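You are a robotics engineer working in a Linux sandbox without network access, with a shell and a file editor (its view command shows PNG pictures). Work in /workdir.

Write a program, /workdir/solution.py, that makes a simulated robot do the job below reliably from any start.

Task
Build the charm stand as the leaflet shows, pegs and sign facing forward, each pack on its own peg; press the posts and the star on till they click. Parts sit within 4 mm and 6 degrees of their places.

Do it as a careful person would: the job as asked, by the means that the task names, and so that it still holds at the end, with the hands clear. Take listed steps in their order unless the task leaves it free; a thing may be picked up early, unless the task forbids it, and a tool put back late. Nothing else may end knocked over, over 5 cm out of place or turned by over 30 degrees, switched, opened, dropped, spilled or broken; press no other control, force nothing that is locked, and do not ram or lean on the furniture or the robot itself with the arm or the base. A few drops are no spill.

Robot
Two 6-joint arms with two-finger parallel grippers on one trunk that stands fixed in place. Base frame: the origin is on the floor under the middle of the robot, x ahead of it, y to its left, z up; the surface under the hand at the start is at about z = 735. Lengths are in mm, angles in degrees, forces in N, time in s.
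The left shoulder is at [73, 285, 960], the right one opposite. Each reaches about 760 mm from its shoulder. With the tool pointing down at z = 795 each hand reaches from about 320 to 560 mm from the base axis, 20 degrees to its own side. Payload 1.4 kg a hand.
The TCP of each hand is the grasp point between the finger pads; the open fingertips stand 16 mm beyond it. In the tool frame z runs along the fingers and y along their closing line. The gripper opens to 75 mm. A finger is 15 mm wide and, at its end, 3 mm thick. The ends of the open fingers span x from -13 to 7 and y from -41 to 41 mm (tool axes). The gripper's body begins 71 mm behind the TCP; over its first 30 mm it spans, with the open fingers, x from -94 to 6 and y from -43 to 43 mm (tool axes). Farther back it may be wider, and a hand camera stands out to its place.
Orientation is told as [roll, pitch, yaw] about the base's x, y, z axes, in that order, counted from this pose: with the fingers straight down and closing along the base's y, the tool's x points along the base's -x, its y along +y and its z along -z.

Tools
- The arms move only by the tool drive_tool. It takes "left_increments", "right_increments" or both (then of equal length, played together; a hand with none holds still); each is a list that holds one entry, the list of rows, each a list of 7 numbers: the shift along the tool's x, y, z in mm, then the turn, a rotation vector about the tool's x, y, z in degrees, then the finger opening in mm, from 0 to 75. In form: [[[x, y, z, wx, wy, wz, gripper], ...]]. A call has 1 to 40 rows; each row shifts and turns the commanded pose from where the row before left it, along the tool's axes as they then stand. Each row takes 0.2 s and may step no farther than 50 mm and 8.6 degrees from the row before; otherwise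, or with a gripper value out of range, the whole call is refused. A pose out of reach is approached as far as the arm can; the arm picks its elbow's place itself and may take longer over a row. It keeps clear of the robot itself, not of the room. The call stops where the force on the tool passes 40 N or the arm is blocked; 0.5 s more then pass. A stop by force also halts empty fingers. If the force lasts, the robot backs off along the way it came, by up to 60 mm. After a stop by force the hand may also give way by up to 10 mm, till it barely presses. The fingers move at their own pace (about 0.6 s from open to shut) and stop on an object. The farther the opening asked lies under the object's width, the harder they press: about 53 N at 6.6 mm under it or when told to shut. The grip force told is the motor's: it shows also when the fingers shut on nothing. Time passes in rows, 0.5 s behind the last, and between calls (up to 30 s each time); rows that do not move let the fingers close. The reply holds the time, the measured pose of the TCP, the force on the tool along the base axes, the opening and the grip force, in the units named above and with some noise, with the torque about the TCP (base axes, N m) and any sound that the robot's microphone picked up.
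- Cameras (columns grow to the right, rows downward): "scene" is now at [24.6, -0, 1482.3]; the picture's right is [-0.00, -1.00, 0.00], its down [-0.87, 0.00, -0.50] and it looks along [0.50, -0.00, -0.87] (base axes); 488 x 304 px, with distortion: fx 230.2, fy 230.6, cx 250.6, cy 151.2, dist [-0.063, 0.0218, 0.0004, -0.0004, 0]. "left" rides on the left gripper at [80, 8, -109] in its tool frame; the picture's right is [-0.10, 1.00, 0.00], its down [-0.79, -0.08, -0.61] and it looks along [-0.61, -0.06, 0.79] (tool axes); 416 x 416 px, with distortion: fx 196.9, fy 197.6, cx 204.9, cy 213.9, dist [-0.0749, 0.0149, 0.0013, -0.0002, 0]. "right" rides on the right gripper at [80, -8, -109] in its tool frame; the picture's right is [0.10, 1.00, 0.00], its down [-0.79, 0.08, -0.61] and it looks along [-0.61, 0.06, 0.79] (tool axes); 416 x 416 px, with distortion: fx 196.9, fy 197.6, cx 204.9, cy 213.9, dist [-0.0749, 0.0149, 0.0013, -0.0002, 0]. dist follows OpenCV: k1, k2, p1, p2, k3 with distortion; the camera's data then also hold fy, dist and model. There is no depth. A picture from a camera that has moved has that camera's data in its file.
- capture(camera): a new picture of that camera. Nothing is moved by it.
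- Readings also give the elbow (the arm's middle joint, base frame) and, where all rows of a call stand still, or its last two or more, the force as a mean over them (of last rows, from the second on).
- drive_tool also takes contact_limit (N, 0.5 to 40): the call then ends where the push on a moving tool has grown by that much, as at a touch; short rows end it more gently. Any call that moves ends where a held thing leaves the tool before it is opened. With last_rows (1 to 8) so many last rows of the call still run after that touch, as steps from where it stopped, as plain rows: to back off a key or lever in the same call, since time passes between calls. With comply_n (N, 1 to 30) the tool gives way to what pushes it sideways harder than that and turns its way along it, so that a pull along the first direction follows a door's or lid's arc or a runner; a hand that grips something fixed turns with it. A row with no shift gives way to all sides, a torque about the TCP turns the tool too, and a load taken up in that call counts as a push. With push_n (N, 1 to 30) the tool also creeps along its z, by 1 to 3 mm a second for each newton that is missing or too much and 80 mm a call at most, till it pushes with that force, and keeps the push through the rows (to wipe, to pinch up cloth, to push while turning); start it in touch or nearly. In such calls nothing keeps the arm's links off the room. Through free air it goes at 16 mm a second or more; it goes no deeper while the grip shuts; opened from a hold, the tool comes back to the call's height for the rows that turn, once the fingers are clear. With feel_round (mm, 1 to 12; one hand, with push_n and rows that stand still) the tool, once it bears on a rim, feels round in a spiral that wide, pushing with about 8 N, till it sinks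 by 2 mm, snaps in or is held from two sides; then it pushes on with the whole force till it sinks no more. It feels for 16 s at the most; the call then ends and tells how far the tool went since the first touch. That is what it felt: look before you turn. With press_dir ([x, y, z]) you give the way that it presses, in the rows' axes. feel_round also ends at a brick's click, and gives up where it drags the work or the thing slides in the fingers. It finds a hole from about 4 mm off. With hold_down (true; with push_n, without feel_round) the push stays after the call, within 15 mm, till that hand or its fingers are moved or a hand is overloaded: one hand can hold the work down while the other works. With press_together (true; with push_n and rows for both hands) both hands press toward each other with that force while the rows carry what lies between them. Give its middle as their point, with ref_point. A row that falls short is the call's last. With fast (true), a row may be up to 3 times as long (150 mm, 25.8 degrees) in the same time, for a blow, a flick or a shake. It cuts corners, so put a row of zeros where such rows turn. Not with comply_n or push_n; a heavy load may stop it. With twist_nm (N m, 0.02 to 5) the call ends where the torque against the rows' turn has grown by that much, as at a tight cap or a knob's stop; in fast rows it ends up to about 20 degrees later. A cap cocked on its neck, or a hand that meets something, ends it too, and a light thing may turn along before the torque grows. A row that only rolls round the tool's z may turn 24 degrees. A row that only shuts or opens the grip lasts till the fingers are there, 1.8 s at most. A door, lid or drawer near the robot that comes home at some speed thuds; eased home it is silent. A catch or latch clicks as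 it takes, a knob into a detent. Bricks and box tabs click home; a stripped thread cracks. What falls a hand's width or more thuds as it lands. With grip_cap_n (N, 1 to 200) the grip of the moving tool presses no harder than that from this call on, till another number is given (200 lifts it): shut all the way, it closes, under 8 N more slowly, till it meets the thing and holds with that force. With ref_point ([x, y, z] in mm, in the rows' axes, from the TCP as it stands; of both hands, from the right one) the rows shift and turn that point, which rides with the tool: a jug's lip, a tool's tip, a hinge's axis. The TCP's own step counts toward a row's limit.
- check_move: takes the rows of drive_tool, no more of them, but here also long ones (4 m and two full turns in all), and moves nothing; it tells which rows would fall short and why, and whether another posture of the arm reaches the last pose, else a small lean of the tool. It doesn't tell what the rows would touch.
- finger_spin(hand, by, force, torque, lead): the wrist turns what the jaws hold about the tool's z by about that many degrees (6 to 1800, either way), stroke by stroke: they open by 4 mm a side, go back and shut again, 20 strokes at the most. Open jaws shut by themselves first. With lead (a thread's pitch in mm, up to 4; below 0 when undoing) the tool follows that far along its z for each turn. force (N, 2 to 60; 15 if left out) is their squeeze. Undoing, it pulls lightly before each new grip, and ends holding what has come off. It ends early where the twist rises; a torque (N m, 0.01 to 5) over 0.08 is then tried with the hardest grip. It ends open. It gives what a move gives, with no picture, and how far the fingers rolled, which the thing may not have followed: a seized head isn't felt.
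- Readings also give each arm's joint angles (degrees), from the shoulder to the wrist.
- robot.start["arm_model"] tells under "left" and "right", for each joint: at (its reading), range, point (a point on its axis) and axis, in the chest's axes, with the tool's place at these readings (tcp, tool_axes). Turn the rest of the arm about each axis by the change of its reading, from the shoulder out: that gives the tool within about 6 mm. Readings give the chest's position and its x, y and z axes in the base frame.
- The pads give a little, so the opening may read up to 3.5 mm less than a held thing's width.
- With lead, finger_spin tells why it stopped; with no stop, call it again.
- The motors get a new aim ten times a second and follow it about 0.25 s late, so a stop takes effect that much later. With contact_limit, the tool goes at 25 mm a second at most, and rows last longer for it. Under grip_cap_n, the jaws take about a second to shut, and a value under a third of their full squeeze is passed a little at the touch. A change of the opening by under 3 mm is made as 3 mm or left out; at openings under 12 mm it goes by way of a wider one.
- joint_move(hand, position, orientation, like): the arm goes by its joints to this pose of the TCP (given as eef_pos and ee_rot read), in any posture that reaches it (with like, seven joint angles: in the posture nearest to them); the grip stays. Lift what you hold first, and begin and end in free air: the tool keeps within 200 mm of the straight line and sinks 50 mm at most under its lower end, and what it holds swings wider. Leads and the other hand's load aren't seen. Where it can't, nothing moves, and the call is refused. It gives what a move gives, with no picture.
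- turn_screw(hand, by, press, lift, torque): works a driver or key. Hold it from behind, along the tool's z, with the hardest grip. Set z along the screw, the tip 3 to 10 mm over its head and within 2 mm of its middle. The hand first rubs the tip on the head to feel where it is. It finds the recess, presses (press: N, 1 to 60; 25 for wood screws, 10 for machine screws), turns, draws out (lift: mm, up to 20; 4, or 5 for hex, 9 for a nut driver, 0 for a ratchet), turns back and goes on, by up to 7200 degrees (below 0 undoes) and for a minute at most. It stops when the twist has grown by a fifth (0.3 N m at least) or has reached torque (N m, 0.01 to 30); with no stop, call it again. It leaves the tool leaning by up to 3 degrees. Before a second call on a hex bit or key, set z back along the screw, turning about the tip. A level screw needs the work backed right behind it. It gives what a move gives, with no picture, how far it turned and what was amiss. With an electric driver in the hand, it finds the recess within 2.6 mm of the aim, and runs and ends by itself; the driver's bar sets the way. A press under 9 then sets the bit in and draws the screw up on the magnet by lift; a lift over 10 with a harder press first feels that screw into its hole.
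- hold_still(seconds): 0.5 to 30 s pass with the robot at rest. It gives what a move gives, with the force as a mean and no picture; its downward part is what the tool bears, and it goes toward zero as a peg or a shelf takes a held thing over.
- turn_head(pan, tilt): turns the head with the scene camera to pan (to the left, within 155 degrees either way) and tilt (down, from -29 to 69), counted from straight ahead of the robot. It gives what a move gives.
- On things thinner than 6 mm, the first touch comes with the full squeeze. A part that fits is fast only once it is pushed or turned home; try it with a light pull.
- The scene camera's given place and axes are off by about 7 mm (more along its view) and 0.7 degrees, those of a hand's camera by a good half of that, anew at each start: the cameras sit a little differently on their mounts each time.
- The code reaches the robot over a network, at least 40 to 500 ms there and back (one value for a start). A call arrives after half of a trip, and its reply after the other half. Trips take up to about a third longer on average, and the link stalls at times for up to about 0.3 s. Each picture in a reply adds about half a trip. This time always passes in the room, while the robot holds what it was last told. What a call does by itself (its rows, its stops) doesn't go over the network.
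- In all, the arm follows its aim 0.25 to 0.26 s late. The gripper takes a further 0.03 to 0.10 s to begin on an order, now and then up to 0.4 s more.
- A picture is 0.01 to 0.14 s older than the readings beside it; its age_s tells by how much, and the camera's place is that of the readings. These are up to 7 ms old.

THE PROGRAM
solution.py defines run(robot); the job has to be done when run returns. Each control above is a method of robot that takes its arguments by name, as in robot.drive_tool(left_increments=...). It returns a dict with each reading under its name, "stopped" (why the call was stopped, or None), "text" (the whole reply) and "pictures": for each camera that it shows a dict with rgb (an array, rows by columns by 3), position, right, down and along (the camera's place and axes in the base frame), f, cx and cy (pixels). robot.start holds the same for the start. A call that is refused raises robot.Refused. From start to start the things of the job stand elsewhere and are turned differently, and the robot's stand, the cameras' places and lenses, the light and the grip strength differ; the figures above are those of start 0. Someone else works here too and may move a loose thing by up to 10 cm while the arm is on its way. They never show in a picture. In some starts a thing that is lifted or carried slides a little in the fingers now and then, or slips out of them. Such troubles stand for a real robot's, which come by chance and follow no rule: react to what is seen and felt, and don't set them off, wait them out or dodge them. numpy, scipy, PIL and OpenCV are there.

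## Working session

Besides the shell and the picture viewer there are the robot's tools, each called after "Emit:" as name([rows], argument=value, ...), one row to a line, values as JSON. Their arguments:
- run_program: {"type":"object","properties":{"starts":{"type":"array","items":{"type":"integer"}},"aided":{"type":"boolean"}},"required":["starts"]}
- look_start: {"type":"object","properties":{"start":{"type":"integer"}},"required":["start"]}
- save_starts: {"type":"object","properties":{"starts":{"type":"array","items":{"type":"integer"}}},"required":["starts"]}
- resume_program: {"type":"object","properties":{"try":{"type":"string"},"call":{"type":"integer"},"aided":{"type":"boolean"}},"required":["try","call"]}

Start 0 reads:
time: 0.0
left_eef_pos: [274.8, 5.0, 954.4]
left_ee_rot: [-0.1, -0.6, -0.6]
left_wrist_force: [-1.5, 0.6, -0.4]
left_ft_torque: [0.01, 0.02, -0.01]
left_gripper_width: 75.0
left_grip_force: 0.0
left_joint angles: [49.0, 26.7, 0.0, 77.3, 75.6, 90.4, 48.4]
left_elbow: [151.0, 196.0, 1196.0]
right_eef_pos: [239.9, -314.0, 953.7]
right_ee_rot: [-0.3, 0.6, 0.5]
right_wrist_force: [-0.5, 0.5, -0.6]
right_ft_torque: [0.01, -0.02, 0.01]
right_gripper_width: 75.0
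right_grip_force: 0.2
right_joint angles: [-3.2, -9.7, 0.0, 119.5, 70.7, 90.4, -3.7]
right_elbow: [35.9, -299.1, 1220.1]
chest position: [0.1, 0.1, 959.8]
chest axes: [[1.0, 0.0, 0.0], [0.0, 1.0, 0.0], [0.0, 0.0, 1.0]]
head pan, tilt: [0.0, 60.1]
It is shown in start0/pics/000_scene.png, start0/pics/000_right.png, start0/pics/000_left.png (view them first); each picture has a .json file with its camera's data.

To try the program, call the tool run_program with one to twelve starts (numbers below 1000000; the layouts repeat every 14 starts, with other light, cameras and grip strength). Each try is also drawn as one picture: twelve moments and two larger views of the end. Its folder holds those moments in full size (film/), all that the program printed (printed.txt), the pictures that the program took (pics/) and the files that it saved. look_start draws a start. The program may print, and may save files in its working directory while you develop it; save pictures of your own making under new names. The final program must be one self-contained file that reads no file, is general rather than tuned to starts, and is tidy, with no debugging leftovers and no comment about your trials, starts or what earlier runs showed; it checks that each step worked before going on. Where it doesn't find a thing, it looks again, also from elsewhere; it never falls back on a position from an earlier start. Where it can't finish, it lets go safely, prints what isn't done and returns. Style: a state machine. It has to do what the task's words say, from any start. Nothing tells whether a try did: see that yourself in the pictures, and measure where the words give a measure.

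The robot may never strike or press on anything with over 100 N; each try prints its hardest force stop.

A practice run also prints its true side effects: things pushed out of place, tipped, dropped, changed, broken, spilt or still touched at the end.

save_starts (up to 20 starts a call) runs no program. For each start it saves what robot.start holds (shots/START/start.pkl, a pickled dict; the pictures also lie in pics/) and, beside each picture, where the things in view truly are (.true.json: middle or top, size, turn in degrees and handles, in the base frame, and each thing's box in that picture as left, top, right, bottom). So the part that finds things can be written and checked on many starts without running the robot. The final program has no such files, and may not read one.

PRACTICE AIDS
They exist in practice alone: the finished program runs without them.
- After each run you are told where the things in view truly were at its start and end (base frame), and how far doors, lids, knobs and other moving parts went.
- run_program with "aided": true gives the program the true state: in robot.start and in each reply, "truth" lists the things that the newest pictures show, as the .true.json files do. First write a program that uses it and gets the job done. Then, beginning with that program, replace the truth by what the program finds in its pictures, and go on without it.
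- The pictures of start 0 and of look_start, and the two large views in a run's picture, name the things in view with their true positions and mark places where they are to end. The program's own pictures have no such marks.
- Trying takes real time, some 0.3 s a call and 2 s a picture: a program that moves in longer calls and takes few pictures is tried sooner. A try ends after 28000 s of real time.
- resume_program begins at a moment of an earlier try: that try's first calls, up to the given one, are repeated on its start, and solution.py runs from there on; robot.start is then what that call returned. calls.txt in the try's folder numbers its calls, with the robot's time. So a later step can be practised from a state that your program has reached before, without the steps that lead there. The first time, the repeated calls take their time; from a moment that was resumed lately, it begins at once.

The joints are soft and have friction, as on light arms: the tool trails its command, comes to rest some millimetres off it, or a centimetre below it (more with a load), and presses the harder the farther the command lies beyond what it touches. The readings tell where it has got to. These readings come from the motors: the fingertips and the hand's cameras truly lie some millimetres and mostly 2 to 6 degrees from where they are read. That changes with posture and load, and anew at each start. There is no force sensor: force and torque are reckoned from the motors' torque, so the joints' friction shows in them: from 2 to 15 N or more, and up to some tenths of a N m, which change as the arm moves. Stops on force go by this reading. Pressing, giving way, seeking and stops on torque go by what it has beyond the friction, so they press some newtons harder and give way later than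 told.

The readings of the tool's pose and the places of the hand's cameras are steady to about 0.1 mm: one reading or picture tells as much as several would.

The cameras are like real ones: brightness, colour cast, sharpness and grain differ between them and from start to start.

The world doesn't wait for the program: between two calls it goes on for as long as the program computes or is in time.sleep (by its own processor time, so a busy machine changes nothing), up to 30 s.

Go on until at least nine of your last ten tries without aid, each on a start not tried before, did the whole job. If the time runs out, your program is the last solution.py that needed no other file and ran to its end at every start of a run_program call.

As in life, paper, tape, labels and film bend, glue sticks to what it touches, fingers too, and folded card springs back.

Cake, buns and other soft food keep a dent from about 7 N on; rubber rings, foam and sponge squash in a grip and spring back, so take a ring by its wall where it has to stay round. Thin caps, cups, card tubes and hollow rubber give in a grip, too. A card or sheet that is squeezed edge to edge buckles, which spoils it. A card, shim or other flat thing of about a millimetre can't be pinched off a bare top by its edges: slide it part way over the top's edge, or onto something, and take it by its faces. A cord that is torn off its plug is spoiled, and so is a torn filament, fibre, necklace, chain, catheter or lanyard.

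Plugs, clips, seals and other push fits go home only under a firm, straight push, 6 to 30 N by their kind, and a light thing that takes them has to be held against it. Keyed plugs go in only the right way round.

```bash
cd /workdir; ls -laR . | head -50; cat start0/pics/*.json; nproc; python3 -V
```

```text
.:
total 16
drwxr-xr-x  4 agent agent 4096 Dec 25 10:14 .
drwxr-xr-x 22 root  root  4096 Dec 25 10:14 ..
drwxr-xr-x  2 agent agent 4096 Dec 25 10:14 pics
drwxr-xr-x  3 agent agent 4096 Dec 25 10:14 start0

./pics:
total 8
drwxr-xr-x 2 agent agent 4096 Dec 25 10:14 .
drwxr-xr-x 4 agent agent 4096 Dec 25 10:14 ..

./start0:
total 12
drwxr-xr-x 3 agent agent 4096 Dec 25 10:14 .
drwxr-xr-x 4 agent agent 4096 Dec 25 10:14 ..
drwxr-xr-x 2 agent agent 4096 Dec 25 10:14 pics

./start0/pics:
total 676
drwxr-xr-x 2 agent agent   4096 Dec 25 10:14 .
drwxr-xr-x 3 agent agent   4096 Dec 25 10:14 ..
-rw-r--r-- 1 agent agent    275 Jan  1  1970 000_left.json
-rw-r--r-- 1 agent agent 200893 Jan  1  1970 000_left.png
-rw-r--r-- 1 agent agent    275 Jan  1  1970 000_right.json
-rw-r--r-- 1 agent agent 224603 Jan  1  1970 000_right.png
-rw-r--r-- 1 agent agent    270 Jan  1  1970 000_scene.json
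-rw-r--r-- 1 agent agent 238264 Jan  1  1970 000_scene.png
{"position": [193.9, 12.8, 1063.7], "right": [0.1076, 0.9942, -0.0027], "down": [0.7791, -0.0826, 0.6215], "along": [0.6177, -0.069, -0.7834], "f": 196.9, "cx": 204.9, "cy": 213.9, "fy": 197.6, "dist": [-0.0749, 0.0149, 0.0013, -0.0002, 0], "model": "radial", "age_s": 0.032}{"position": [160.3, -323.1, 1062.8], "right": [-0.1054, 0.9944, -0.0067], "down": [0.7921, 0.0879, 0.604], "along": [0.6012, 0.0584, -0.797], "f": 196.9, "cx": 204.9, "cy": 213.9, "fy": 197.6, "dist": [-0.0749, 0.0149, 0.0013, -0.0002, 0], "model": "radial", "age_s": 0.052}{"position": [24.6, -0.0, 1482.3], "right": [-0.0003, -1.0, 0.0], "down": [-0.8669, 0.0003, -0.4984], "along": [0.4984, -0.0002, -0.8669], "f": 230.2, "cx": 250.6, "cy": 151.2, "fy": 230.6, "dist": [-0.063, 0.0218, 0.0004, -0.0004, 0], "model": "radial", "age_s": 0.024}2
Python 3.13.15
```

View /workdir/start0/pics/000_scene.png

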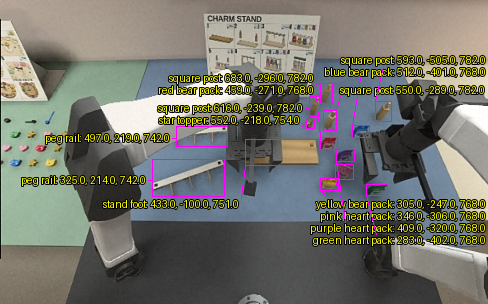

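View /workdir/start0/pics/000_right.png

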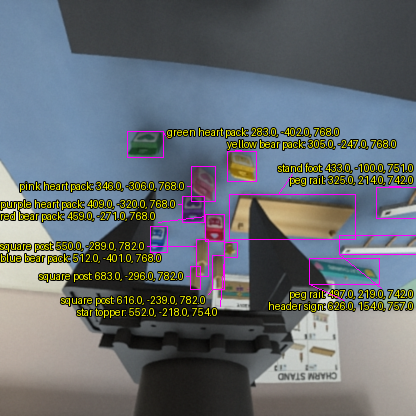

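View /workdir/start0/pics/000_left.png

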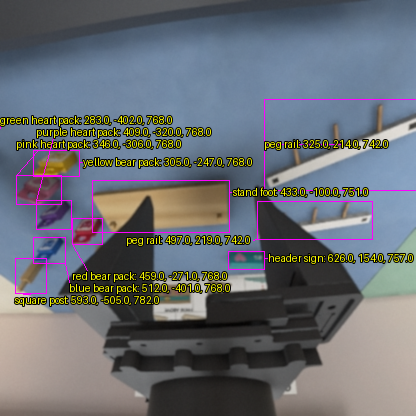

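Emit:
save_starts(starts=[0,1,2,3,4,5,6,7,8,9,10,11,12,13])

```text
shots/0: start.pkl, pics/000_scene.true.json, pics/000_right.true.json, pics/000_left.true.json
shots/1: start.pkl, pics/000_scene.true.json, pics/000_right.true.json, pics/000_left.true.json
shots/2: start.pkl, pics/000_scene.true.json, pics/000_right.true.json, pics/000_left.true.json
shots/3: start.pkl, pics/000_scene.true.json, pics/000_right.true.json, pics/000_left.true.json
shots/4: start.pkl, pics/000_scene.true.json, pics/000_right.true.json, pics/000_left.true.json
shots/5: start.pkl, pics/000_scene.true.json, pics/000_right.true.json, pics/000_left.true.json
shots/6: start.pkl, pics/000_scene.true.json, pics/000_right.true.json, pics/000_left.true.json
shots/7: start.pkl, pics/000_scene.true.json, pics/000_right.true.json, pics/000_left.true.json
shots/8: start.pkl, pics/000_scene.true.json, pics/000_right.true.json, pics/000_left.true.json
shots/9: start.pkl, pics/000_scene.true.json, pics/000_right.true.json, pics/000_left.true.json
shots/10: start.pkl, pics/000_scene.true.json, pics/000_right.true.json, pics/000_left.true.json
shots/11: start.pkl, pics/000_scene.true.json, pics/000_right.true.json, pics/000_left.true.json
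shots/12: start.pkl, pics/000_scene.true.json, pics/000_right.true.json, pics/000_left.true.json
shots/13: start.pkl, pics/000_scene.true.json, pics/000_right.true.json, pics/000_left.true.json
```

Emit:
look_start(start=1)

```text
time: 0.0
left_eef_pos: [273.0, -17.3, 954.8]
left_ee_rot: [-0.5, -0.1, -0.4]
left_wrist_force: [-0.6, 1.0, 0.4]
left_ft_torque: [-0.02, 0.0, -0.05]
left_gripper_width: 75.0
left_grip_force: 0.0
left_joint angles: [50.9, 30.6, 0.0, 71.2, 77.7, 89.8, 50.5]
left_elbow: [157.2, 179.9, 1187.1]
right_eef_pos: [257.7, -339.1, 997.8]
right_ee_rot: [-0.5, -0.2, 0.5]
right_wrist_force: [0.8, -0.2, -0.5]
right_ft_torque: [0.0, 0.0, 0.0]
right_gripper_width: 75.0
right_grip_force: 0.2
right_joint angles: [-8.8, -6.1, 0.0, 106.2, 79.6, 90.4, -9.3]
right_elbow: [51.9, -298.9, 1222.9]
chest position: [-0.0, 0.0, 960.2]
chest axes: [[1.0, 0.0, 0.0], [0.0, 1.0, 0.0], [0.0, 0.0, 1.0]]
head pan, tilt: [-5.2, 61.9]
pictures: runs/002_start1/pics/000_scene.png, runs/002_start1/pics/000_right.png, runs/002_start1/pics/000_left.png
```

```bash
cd /workdir; ls -R shots/0 runs; cat shots/0/pics/000_scene.true.json; python3 -c "
import pickle
s=pickle.load(open('shots/0/start.pkl','rb'))
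for k,v in s.items():
    if k=='pictures':
        for c,p in v.items(): print(c,{a:(b if a!='rgb' else b.shape) for a,b in p.items()})
    else: print(k,':',v)
"
```

```text
runs:
002_start1

runs/002_start1:
pics

runs/002_start1/pics:
000_left.json
000_left.png
000_right.json
000_right.png
000_scene.json
000_scene.png

shots/0:
pics
start.pkl

shots/0/pics:
000_left.json
000_left.png
000_left.true.json
000_right.json
000_right.png
000_right.true.json
000_scene.json
000_scene.png
000_scene.true.json
{"time_s": 0.0, "things": [{"name": "peg rail", "centre": [325.0, 214.0, 742.0], "size": [250.0, 64.0, 14.0], "yaw": -68.0, "tilt": 0, "foot_top_z": [735.0, 749.0], "box": [152, 159, 224, 196]}, {"name": "red bear pack", "centre": [459.0, -271.0, 768.0], "size": [40.0, 18.0, 66.0], "yaw": -91.0, "tilt": 0, "foot_top_z": [735.0, 801.0], "box": [320, 137, 337, 149]}, {"name": "yellow bear pack", "centre": [305.0, -247.0, 768.0], "size": [40.0, 18.0, 66.0], "yaw": -98.0, "tilt": 0, "foot_top_z": [735.0, 801.0], "box": [320, 178, 338, 190]}, {"name": "blue bear pack", "centre": [512.0, -401.0, 768.0], "size": [40.0, 18.0, 66.0], "yaw": -89.0, "tilt": 0, "foot_top_z": [735.0, 801.0], "box": [352, 125, 369, 137]}, {"name": "peg rail", "centre": [497.0, 219.0, 742.0], "size": [250.0, 64.0, 14.0], "yaw": -83.0, "tilt": 0, "foot_top_z": [735.0, 749.0], "box": [176, 126, 227, 146]}, {"name": "pink heart pack", "centre": [346.0, -306.0, 768.0], "size": [40.0, 18.0, 66.0], "yaw": -122.0, "tilt": 0, "foot_top_z": [735.0, 801.0], "box": [335, 164, 353, 179]}, {"name": "purple heart pack", "centre": [409.0, -320.0, 768.0], "size": [40.0, 18.0, 66.0], "yaw": -82.0, "tilt": 0, "foot_top_z": [735.0, 801.0], "box": [336, 149, 354, 161]}, {"name": "green heart pack", "centre": [283.0, -402.0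, 768.0], "size": [40.0, 18.0, 66.0], "yaw": -86.0, "tilt": 0, "foot_top_z": [735.0, 801.0], "box": [366, 184, 387, 195]}, {"name": "header sign", "centre": [626.0, 154.0, 757.0], "size": [250.0, 20.0, 44.0], "yaw": -98.0, "tilt": 0, "foot_top_z": [735.0, 779.0]}, {"name": "square post", "centre": [616.0, -239.0, 782.0], "size": [22.0, 22.0, 94.0], "yaw": -112.0, "tilt": 0, "foot_top_z": [735.0, 829.0], "box": [309, 96, 319, 116]}, {"name": "square post", "centre": [550.0, -289.0, 782.0], "size": [22.0, 22.0, 94.0], "yaw": -54.0, "tilt": 0, "foot_top_z": [735.0, 829.0], "box": [323, 110, 336, 130]}, {"name": "square post", "centre": [683.0, -296.0, 782.0], "size": [22.0, 22.0, 94.0], "yaw": -125.0, "tilt": 0, "foot_top_z": [735.0, 829.0], "box": [320, 83, 332, 103]}, {"name": "square post", "centre": [593.0, -505.0, 782.0], "size": [22.0, 22.0, 94.0], "yaw": -97.0, "tilt": 0, "foot_top_z": [735.0, 829.0], "box": [375, 101, 391, 121]}, {"name": "star topper", "centre": [552.0, -218.0, 754.0], "size": [32.0, 20.0, 39.0], "yaw": -63.0, "tilt": 0, "foot_top_z": [735.0, 773.0], "box": [306, 119, 314, 128]}, {"name": "stand foot", "centre": [433.0, -100.0, 751.0], "size": [260.0, 100.0, 32.0], "yaw": -90.0, "tilt": 0, "foot_top_z": [735.0, 767.0], "box": [245, 139, 319, 165]}]}stopped : None
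text : time: 0.0
left_eef_pos: [274.8, 5.0, 954.4]
left_ee_rot: [-0.1, -0.6, -0.6]
left_wrist_force: [-1.5, 0.6, -0.4]
left_ft_torque: [0.01, 0.02, -0.01]
left_gripper_width: 75.0
left_grip_force: 0.0
left_joint angles: [49.0, 26.7, 0.0, 77.3, 75.6, 90.4, 48.4]
left_elbow: [151.0, 196.0, 1196.0]
right_eef_pos: [239.9, -314.0, 953.7]
right_ee_rot: [-0.3, 0.6, 0.5]
right_wrist_force: [-0.5, 0.5, -0.6]
right_ft_torque: [0.01, -0.02, 0.01]
right_gripper_width: 75.0
right_grip_force: 0.2
right_joint angles: [-3.2, -9.7, 0.0, 119.5, 70.7, 90.4, -3.7]
right_elbow: [35.9, -299.1, 1220.1]
chest position: [0.1, 0.1, 959.8]
chest axes: [[1.0, 0.0, 0.0], [0.0, 1.0, 0.0], [0.0, 0.0, 1.0]]
head pan, tilt: [0.0, 60.1]
time : 0.0
left_eef_pos : [274.8, 5.0, 954.4]
left_ee_rot : [-0.1, -0.6, -0.6]
left_wrist_force : [-1.5, 0.6, -0.4]
left_ft_torque : [0.01, 0.02, -0.01]
left_gripper_width : 75.0
left_grip_force : 0.0
left_joint angles : [49.0, 26.7, 0.0, 77.3, 75.6, 90.4, 48.4]
left_elbow : [151.0, 196.0, 1196.0]
right_eef_pos : [239.9, -314.0, 953.7]
right_ee_rot : [-0.3, 0.6, 0.5]
right_wrist_force : [-0.5, 0.5, -0.6]
right_ft_torque : [0.01, -0.02, 0.01]
right_gripper_width : 75.0
right_grip_force : 0.2
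right_joint angles : [-3.2, -9.7, 0.0, 119.5, 70.7, 90.4, -3.7]
right_elbow : [35.9, -299.1, 1220.1]
chest position : [0.1, 0.1, 959.8]
chest axes : [[1.0, 0.0, 0.0], [0.0, 1.0, 0.0], [0.0, 0.0, 1.0]]
head pan, tilt : [0.0, 60.1]
scene {'position': array([  24.6,   -0. , 1482.3]), 'right': array([-3.e-04, -1.e+00,  0.e+00]), 'down': array([-8.669e-01,  3.000e-04, -4.984e-01]), 'along': array([ 4.984e-01, -2.000e-04, -8.669e-01]), 'f': 230.2, 'cx': 250.6, 'cy': 151.2, 'fy': 230.6, 'dist': array([-0.063 ,  0.0218,  0.0004, -0.0004,  0.    ]), 'model': 'radial', 'age_s': 0.024, 'rgb': (304, 488, 3)}
right {'position': array([ 160.3, -323.1, 1062.8]), 'right': array([-0.1054,  0.9944, -0.0067]), 'down': array([0.7921, 0.0879, 0.604 ]), 'along': array([ 0.6012,  0.0584, -0.797 ]), 'f': 196.9, 'cx': 204.9, 'cy': 213.9, 'fy': 197.6, 'dist': array([-0.0749,  0.0149,  0.0013, -0.0002,  0.    ]), 'model': 'radial', 'age_s': 0.052, 'rgb': (416, 416, 3)}
left {'position': array([ 193.9,   12.8, 1063.7]), 'right': array([ 0.1076,  0.9942, -0.0027]), 'down': array([ 0.7791, -0.0826,  0.6215]), 'along': array([ 0.6177, -0.069 , -0.7834]), 'f': 196.9, 'cx': 204.9, 'cy': 213.9, 'fy': 197.6, 'dist': array([-0.0749,  0.0149,  0.0013, -0.0002,  0.    ]), 'model': 'radial', 'age_s': 0.032, 'rgb': (416, 416, 3)}
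arm_model : {'left': {'at': [48.97, 26.66, 0.0, 77.27, 75.58, 90.41, 48.41], 'range': [[-148.0, 173.0], [-88.0, 118.0], [0.0, 0.0], [2.0, 175.0], [-88.0, 88.0], [2.0, 178.0], [-118.0, 118.0]], 'point': [[60.0, 300.0, -40.9], [73.1, 284.9, 0.0], [73.1, 284.9, 0.0], [150.9, 195.5, 235.9], [316.4, 5.2, 235.2], [342.8, -25.0, 161.5], [317.2, 4.7, 125.9]], 'axis': [[0.0, 0.0, -1.0], [0.7544, 0.6564, 0.0], [0.0, 0.0, 0.0], [0.7544, 0.6564, 0.0], [0.7544, 0.6564, 0.0], [0.6564, -0.7544, 0.0085], [-0.011, 0.0017, 0.9999]], 'slides': [False, False, False, False, False, False, False], 'tcp': [274.7, 4.9, -5.6], 'tool_axes': [[-0.9999, 0.0097, -0.011], [0.0097, 1.0, -0.0016], [0.011, -0.0017, -0.9999]]}, 'right': {'at': [-3.2, -9.69, 0.0, 119.52, 70.71, 90.35, -3.67], 'range': [[-148.0, 173.0], [-88.0, 118.0], [0.0, 0.0], [2.0, 175.0], [-88.0, 88.0], [2.0, 178.0], [-118.0, 118.0]], 'point': [[60.0, -300.0, -40.9], [80.0, -301.1, 0.0], [80.0, -301.1, 0.0], [35.6, -298.6, 260.2], [286.1, -312.6, 233.6], [324.8, -314.8, 159.2], [285.0, -312.8, 124.3]], 'axis': [[0.0, 0.0, 1.0], [0.0558, 0.9984, 0.0], [0.0, 0.0, 0.0], [0.0558, 0.9984, 0.0], [0.0558, 0.9984, 0.0], [-0.9984, 0.0558, 0.0093], [-0.0097, -0.0056, -0.9999]], 'slides': [False, False, False, False, False, False, False], 'tcp': [239.8, -313.9, -6.3], 'tool_axes': [[-0.9999, -0.0083, 0.0097], [-0.0083, 1.0, -0.0055], [-0.0097, -0.0056, -0.9999]]}}
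```

View /workdir/runs/002_start1/pics/000_scene.png

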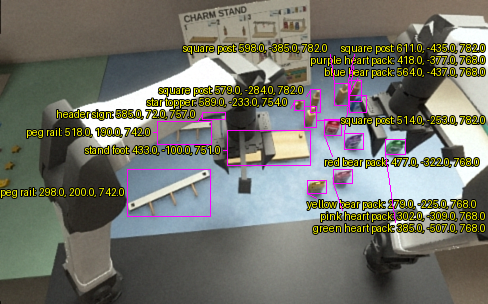

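```bash
cd /workdir; mkdir -p dev tmp; cat > dev/up.py <<'E'
import sys,cv2
src,dst=sys.argv[1],sys.argv[2]
k=float(sys.argv[3]) if len(sys.argv)>3 else 3
im=cv2.imread(src)
if len(sys.argv)>4:
    l,t,r,b=map(int,sys.argv[4:8]); im=im[t:b,l:r]
cv2.imwrite(dst,cv2.resize(im,None,fx=k,fy=k,interpolation=cv2.INTER_CUBIC))
E
python3 dev/up.py shots/0/pics/000_scene.png tmp/a.png 3
python3 dev/up.py shots/0/pics/000_scene.png tmp/b.png 9 195 5 330 85
python3 - <<'E'
import json
for s in range(14):
    T={}
    for c in ['scene','left','right']:
        for t in json.load(open(f'shots/{s}/pics/000_{c}.true.json'))['things']:
            T[(t['name'],tuple(t['centre']))]=t
    print('---',s)
    for k in sorted(T): 
        t=T[k]; print('  ',t['name'],t['centre'],t['yaw'],t['tilt'], t['size'] if s in(0,5) else '', [x for x in t if x not in('name','centre','size','yaw','tilt','foot_top_z','box')])
E
```

```text
--- 0
   blue bear pack [512.0, -401.0, 768.0] -89.0 0 [40.0, 18.0, 66.0] []
   green heart pack [283.0, -402.0, 768.0] -86.0 0 [40.0, 18.0, 66.0] []
   header sign [626.0, 154.0, 757.0] -98.0 0 [250.0, 20.0, 44.0] []
   peg rail [325.0, 214.0, 742.0] -68.0 0 [250.0, 64.0, 14.0] []
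   peg rail [497.0, 219.0, 742.0] -83.0 0 [250.0, 64.0, 14.0] []
   pink heart pack [346.0, -306.0, 768.0] -122.0 0 [40.0, 18.0, 66.0] []
   purple heart pack [409.0, -320.0, 768.0] -82.0 0 [40.0, 18.0, 66.0] []
   red bear pack [459.0, -271.0, 768.0] -91.0 0 [40.0, 18.0, 66.0] []
   square post [550.0, -289.0, 782.0] -54.0 0 [22.0, 22.0, 94.0] []
   square post [593.0, -505.0, 782.0] -97.0 0 [22.0, 22.0, 94.0] []
   square post [616.0, -239.0, 782.0] -112.0 0 [22.0, 22.0, 94.0] []
   square post [683.0, -296.0, 782.0] -125.0 0 [22.0, 22.0, 94.0] []
   stand foot [433.0, -100.0, 751.0] -90.0 0 [260.0, 100.0, 32.0] []
   star topper [552.0, -218.0, 754.0] -63.0 0 [32.0, 20.0, 39.0] []
   yellow bear pack [305.0, -247.0, 768.0] -98.0 0 [40.0, 18.0, 66.0] []
--- 1
   blue bear pack [564.0, -437.0, 768.0] -73.0 0  []
   green heart pack [385.0, -507.0, 768.0] -103.0 0  []
   header sign [585.0, 72.0, 757.0] -88.0 0  []
   peg rail [298.0, 200.0, 742.0] -69.0 0  []
   peg rail [518.0, 190.0, 742.0] -90.0 0  []
   pink heart pack [302.0, -309.0, 768.0] -85.0 0  []
   purple heart pack [418.0, -377.0, 768.0] -85.0 0  []
   red bear pack [477.0, -322.0, 768.0] -108.0 0  []
   square post [514.0, -253.0, 782.0] -82.0 0  []
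   square post [579.0, -284.0, 782.0] -107.0 0  []
   square post [598.0, -385.0, 782.0] -72.0 0  []
   square post [611.0, -435.0, 782.0] -105.0 0  []
   stand foot [433.0, -100.0, 751.0] -90.0 0  []
   star topper [589.0, -233.0, 754.0] -76.0 0  []
   yellow bear pack [279.0, -225.0, 768.0] -86.0 0  []
--- 2
   blue bear pack [578.0, -352.0, 768.0] -125.0 0  []
   green heart pack [500.0, -246.0, 768.0] -87.0 0  []
   header sign [577.0, 267.0, 757.0] -84.0 0  []
   peg rail [352.0, 306.0, 742.0] -106.0 0  []
   peg rail [498.0, 295.0, 742.0] -93.0 0  []
   pink heart pack [460.0, -192.0, 768.0] -92.0 0  []
   purple heart pack [353.0, -316.0, 768.0] -103.0 0  []
   red bear pack [496.0, -172.0, 768.0] -92.0 0  []
   square post [440.0, -308.0, 782.0] -86.0 0  []
   square post [509.0, -109.0, 782.0] -90.0 0  []
   square post [551.0, -278.0, 782.0] -84.0 0  []
   square post [618.0, -271.0, 782.0] -80.0 0  []
   stand foot [433.0, 0.0, 751.0] -90.0 0  []
   star topper [547.0, -156.0, 754.0] -115.0 0  []
   yellow bear pack [319.0, -210.0, 768.0] -96.0 0  []
--- 3
   blue bear pack [535.0, -348.0, 768.0] -79.0 0  []
   green heart pack [396.0, -332.0, 768.0] -86.0 0  []
   header sign [605.0, 211.0, 757.0] -84.0 0  []
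   peg rail [300.0, 262.0, 742.0] -103.0 0  []
   peg rail [449.0, 282.0, 742.0] -98.0 0  []
   pink heart pack [337.0, -290.0, 768.0] -118.0 0  []
   purple heart pack [445.0, -304.0, 768.0] -89.0 0  []
   red bear pack [605.0, -186.0, 768.0] -84.0 0  []
   square post [534.0, -197.0, 782.0] -93.0 0  []
   square post [572.0, -404.0, 782.0] -92.0 0  []
   square post [576.0, -275.0, 782.0] -101.0 0  []
   square post [578.0, -330.0, 782.0] -108.0 0  []
   stand foot [433.0, 0.0, 751.0] -90.0 0  []
   star topper [595.0, -5.0, 754.0] -66.0 0  []
   yellow bear pack [308.0, -211.0, 768.0] -82.0 0  []
--- 4
   blue bear pack [544.0, -383.0, 768.0] -87.0 0  []
   green heart pack [335.0, -311.0, 768.0] -52.0 0  []
   header sign [595.0, 239.0, 757.0] -93.0 0  []
   paint [268.0, -799.0, 762.0] -90.0 0  []
   peg rail [397.0, 342.0, 742.0] -96.0 0  []
   peg rail [507.0, 328.0, 742.0] -96.0 0  []
   pink heart pack [282.0, -240.0, 768.0] -105.0 0  []
   purple heart pack [384.0, -199.0, 768.0] -71.0 0  []
   red bear pack [582.0, -201.0, 768.0] -92.0 0  []
   square post [438.0, -298.0, 782.0] -125.0 0  []
   square post [540.0, -191.0, 782.0] -84.0 0  []
   square post [563.0, -288.0, 782.0] -98.0 0  []
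   square post [607.0, -154.0, 782.0] -90.0 0  []
   star topper [580.0, -4.0, 754.0] -115.0 0  []
   yellow bear pack [474.0, -176.0, 768.0] -93.0 0  []
--- 5
   blue bear pack [570.0, -293.0, 768.0] -118.0 0 [40.0, 18.0, 66.0] []
   green heart pack [443.0, -392.0, 768.0] -84.0 0 [40.0, 18.0, 66.0] []
   header sign [644.0, 207.0, 757.0] -93.0 0 [250.0, 20.0, 44.0] []
   paint [318.0, -849.0, 762.0] -90.0 0 [43.0, 43.0, 54.0] []
   peg rail [366.0, 259.0, 742.0] -119.0 0 [250.0, 64.0, 14.0] []
   peg rail [546.0, 230.0, 742.0] -93.0 0 [250.0, 64.0, 14.0] []
   pink heart pack [374.0, -336.0, 768.0] -129.0 0 [40.0, 18.0, 66.0] []
   purple heart pack [530.0, -379.0, 768.0] -86.0 0 [40.0, 18.0, 66.0] []
   red bear pack [488.0, -265.0, 768.0] -110.0 0 [40.0, 18.0, 66.0] []
   square post [577.0, -401.0, 782.0] -63.0 0 [22.0, 22.0, 94.0] []
   square post [621.0, -282.0, 782.0] -52.0 0 [22.0, 22.0, 94.0] []
   square post [710.0, -192.0, 782.0] -102.0 0 [22.0, 22.0, 94.0] []
   square post [731.0, -277.0, 782.0] -99.0 0 [22.0, 22.0, 94.0] []
   stand foot [483.0, -50.0, 751.0] -90.0 0 [260.0, 100.0, 32.0] []
   star topper [583.0, -190.0, 754.0] -108.0 0 [32.0, 20.0, 39.0] []
   yellow bear pack [336.0, -195.0, 768.0] -75.0 0 [40.0, 18.0, 66.0] []
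--- 6
   blue bear pack [477.0, -408.0, 768.0] -51.0 0  []
   green heart pack [536.0, -316.0, 768.0] -120.0 0  []
   header sign [593.0, 216.0, 757.0] -85.0 0  []
   peg rail [286.0, 187.0, 742.0] -79.0 0  []
   peg rail [399.0, 323.0, 742.0] -91.0 0  []
   pink heart pack [414.0, -243.0, 768.0] -100.0 0  []
   purple heart pack [354.0, -214.0, 768.0] -89.0 0  []
   red bear pack [554.0, -218.0, 768.0] -77.0 0  []
   square post [619.0, -237.0, 782.0] -60.0 0  []
   square post [652.0, -305.0, 782.0] -70.0 0  []
   square post [671.0, -56.0, 782.0] -54.0 0  []
   square post [679.0, -227.0, 782.0] -61.0 0  []
   stand foot [433.0, 0.0, 751.0] -90.0 0  []
   star topper [605.0, -63.0, 754.0] -98.0 0  []
   yellow bear pack [519.0, -138.0, 768.0] -93.0 0  []
--- 7
   blue bear pack [492.0, -317.0, 768.0] -86.0 0  []
   green heart pack [563.0, -203.0, 768.0] -61.0 0  []
   header sign [673.0, 298.0, 757.0] -114.0 0  []
   peg rail [418.0, 388.0, 742.0] -119.0 0  []
   peg rail [556.0, 366.0, 742.0] -90.0 0  []
   pink heart pack [401.0, -237.0, 768.0] -50.0 0  []
   purple heart pack [508.0, -212.0, 768.0] -85.0 0  []
   red bear pack [553.0, -122.0, 768.0] -94.0 0  []
   square post [547.0, -374.0, 782.0] -101.0 0  []
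   square post [562.0, -63.0, 782.0] -96.0 0  []
   square post [621.0, -278.0, 782.0] -97.0 0  []
   square post [624.0, -106.0, 782.0] -80.0 0  []
   stand foot [483.0, 50.0, 751.0] -90.0 0  []
   star topper [608.0, 64.0, 754.0] -65.0 0  []
   yellow bear pack [490.0, -139.0, 768.0] -106.0 0  []
--- 8
   blue bear pack [512.0, -410.0, 768.0] -95.0 0  []
   green heart pack [378.0, -431.0, 768.0] -130.0 0  []
   header sign [634.0, 202.0, 757.0] -95.0 0  []
   paint [318.0, -849.0, 762.0] -90.0 0  []
   peg rail [348.0, 183.0, 742.0] -91.0 0  []
   peg rail [520.0, 264.0, 742.0] -76.0 0  []
   pink heart pack [415.0, -272.0, 768.0] -84.0 0  []
   purple heart pack [501.0, -247.0, 768.0] -78.0 0  []
   red bear pack [558.0, -250.0, 768.0] -61.0 0  []
   square post [484.0, -300.0, 782.0] -93.0 0  []
   square post [605.0, -385.0, 782.0] -96.0 0  []
   square post [615.0, -239.0, 782.0] -99.0 0  []
   square post [621.0, -288.0, 782.0] -91.0 0  []
   stand foot [483.0, -50.0, 751.0] -90.0 0  []
   star topper [599.0, -159.0, 754.0] -101.0 0  []
   yellow bear pack [383.0, -212.0, 768.0] -105.0 0  []
--- 9
   blue bear pack [562.0, -392.0, 768.0] -75.0 0  []
   green heart pack [517.0, -345.0, 768.0] -82.0 0  []
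   header sign [620.0, 282.0, 757.0] -94.0 0  []
   peg rail [352.0, 286.0, 742.0] -125.0 0  []
   peg rail [531.0, 295.0, 742.0] -95.0 0  []
   pink heart pack [412.0, -298.0, 768.0] -61.0 0  []
   purple heart pack [567.0, -275.0, 768.0] -124.0 0  []
   red bear pack [452.0, -218.0, 768.0] -67.0 0  []
   square post [515.0, -199.0, 782.0] -87.0 0  []
   square post [543.0, -148.0, 782.0] -76.0 0  []
   square post [635.0, -288.0, 782.0] -102.0 0  []
   square post [638.0, -214.0, 782.0] -71.0 0  []
   stand foot [433.0, 0.0, 751.0] -90.0 0  []
   star topper [598.0, -97.0, 754.0] -101.0 0  []
   yellow bear pack [368.0, -225.0, 768.0] -125.0 0  []
--- 10
   blue bear pack [459.0, -474.0, 768.0] -83.0 0  []
   green heart pack [322.0, -488.0, 768.0] -64.0 0  []
   header sign [598.0, 110.0, 757.0] -94.0 0  []
   peg rail [327.0, 189.0, 742.0] -90.0 0  []
   peg rail [483.0, 201.0, 742.0] -87.0 0  []
   pink heart pack [330.0, -403.0, 768.0] -80.0 0  []
   purple heart pack [378.0, -332.0, 768.0] -76.0 0  []
   red bear pack [438.0, -353.0, 768.0] -82.0 0  []
   square post [524.0, -252.0, 782.0] -114.0 0  []
   square post [537.0, -434.0, 782.0] -94.0 0  []
   square post [542.0, -295.0, 782.0] -84.0 0  []
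   square post [628.0, -465.0, 782.0] -120.0 0  []
   stand foot [433.0, -100.0, 751.0] -90.0 0  []
   star topper [548.0, -116.0, 754.0] -92.0 0  []
   yellow bear pack [275.0, -198.0, 768.0] -55.0 0  []
--- 11
   blue bear pack [445.0, -502.0, 768.0] -128.0 0  []
   green heart pack [274.0, -360.0, 768.0] -63.0 0  []
   header sign [578.0, 135.0, 757.0] -88.0 0  []
   peg rail [292.0, 172.0, 742.0] -121.0 0  []
   peg rail [483.0, 249.0, 742.0] -104.0 0  []
   pink heart pack [271.0, -263.0, 768.0] -76.0 0  []
   purple heart pack [597.0, -293.0, 768.0] -90.0 0  []
   red bear pack [558.0, -319.0, 768.0] -71.0 0  []
   square post [520.0, -181.0, 782.0] -67.0 0  []
   square post [536.0, -435.0, 782.0] -95.0 0  []
   square post [569.0, -532.0, 782.0] -55.0 0  []
   square post [574.0, -375.0, 782.0] -124.0 0  []
   stand foot [433.0, -100.0, 751.0] -90.0 0  []
   star topper [527.0, -119.0, 754.0] -105.0 0  []
   yellow bear pack [327.0, -241.0, 768.0] -64.0 0  []
--- 12
   blue bear pack [502.0, -479.0, 768.0] -102.0 0  []
   green heart pack [299.0, -480.0, 768.0] -74.0 0  []
   header sign [654.0, 190.0, 757.0] -60.0 0  []
   peg rail [398.0, 228.0, 742.0] -85.0 0  []
   peg rail [526.0, 212.0, 742.0] -89.0 0  []
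   pink heart pack [310.0, -352.0, 768.0] -58.0 0  []
   purple heart pack [469.0, -412.0, 768.0] -83.0 0  []
   red bear pack [455.0, -310.0, 768.0] -69.0 0  []
   square post [541.0, -244.0, 782.0] -98.0 0  []
   square post [550.0, -403.0, 782.0] -120.0 0  []
   square post [552.0, -291.0, 782.0] -112.0 0  []
   square post [621.0, -462.0, 782.0] -95.0 0  []
   stand foot [433.0, -100.0, 751.0] -90.0 0  []
   star topper [557.0, -85.0, 754.0] -104.0 0  []
   yellow bear pack [333.0, -213.0, 768.0] -55.0 0  []
--- 13
   blue bear pack [404.0, -355.0, 768.0] -65.0 0  []
   green heart pack [351.0, -349.0, 768.0] -57.0 0  []
   header sign [657.0, 323.0, 757.0] -79.0 0  []
   peg rail [347.0, 201.0, 742.0] -91.0 0  []
   peg rail [495.0, 312.0, 742.0] -91.0 0  []
   pink heart pack [450.0, -284.0, 768.0] -55.0 0  []
   purple heart pack [453.0, -175.0, 768.0] -86.0 0  []
   red bear pack [556.0, -168.0, 768.0] -100.0 0  []
   square post [489.0, -225.0, 782.0] -97.0 0  []
   square post [567.0, -271.0, 782.0] -113.0 0  []
   square post [666.0, -168.0, 782.0] -76.0 0  []
   square post [698.0, -265.0, 782.0] -54.0 0  []
   stand foot [483.0, 0.0, 751.0] -90.0 0  []
   star topper [679.0, -78.0, 754.0] -76.0 0  []
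   yellow bear pack [381.0, -221.0, 768.0] -61.0 0  []
```

View /workdir/tmp/a.png

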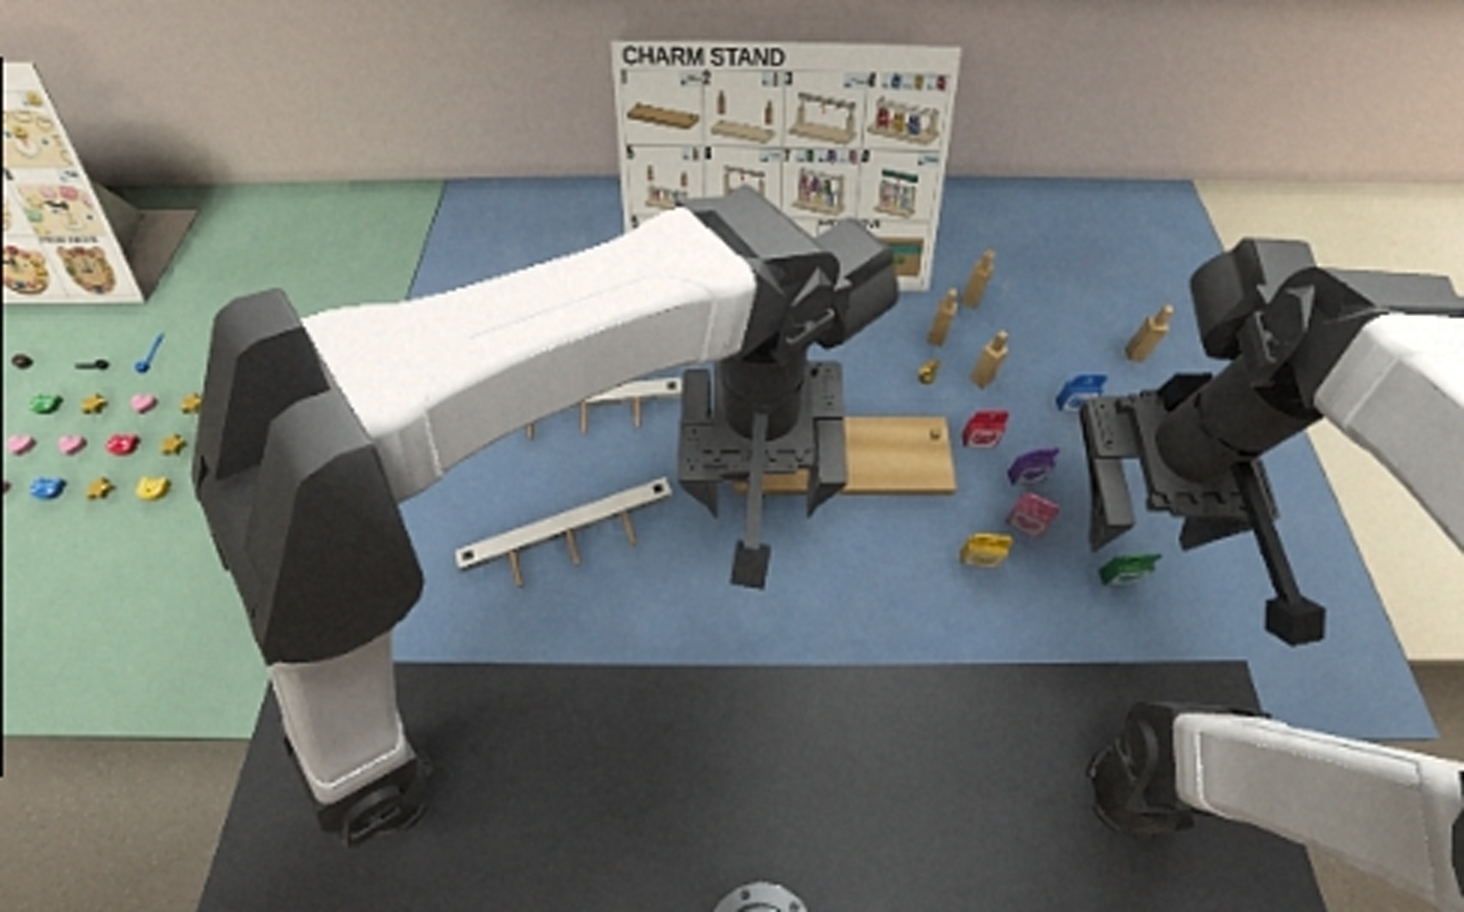

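View /workdir/tmp/b.png

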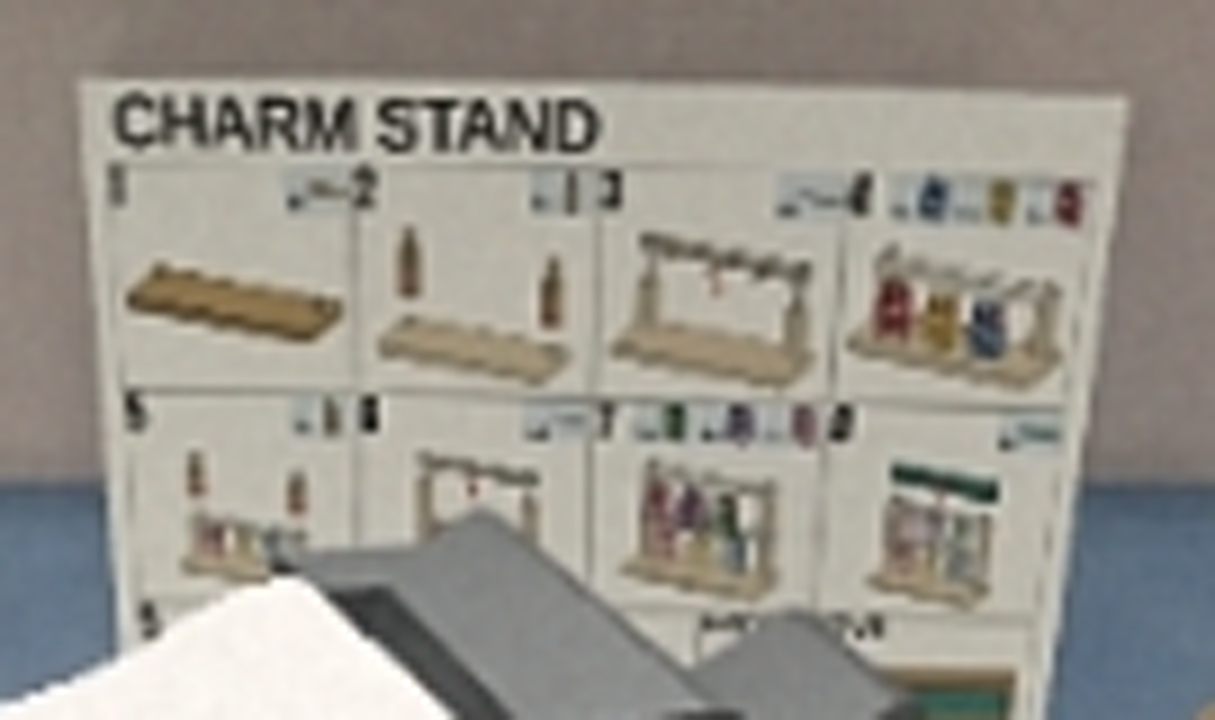

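```bash
cd /workdir; python3 - <<'E'
import cv2,numpy as np
ims=[cv2.imread(f'shots/{s}/pics/000_scene.png') for s in range(2,14)]
rows=[np.hstack(ims[i*3:i*3+3]) for i in range(4)]
cv2.imwrite('tmp/a.png',cv2.resize(np.vstack(rows),None,fx=1.3,fy=1.3,interpolation=cv2.INTER_CUBIC))
E
```

```text
(no output)
```

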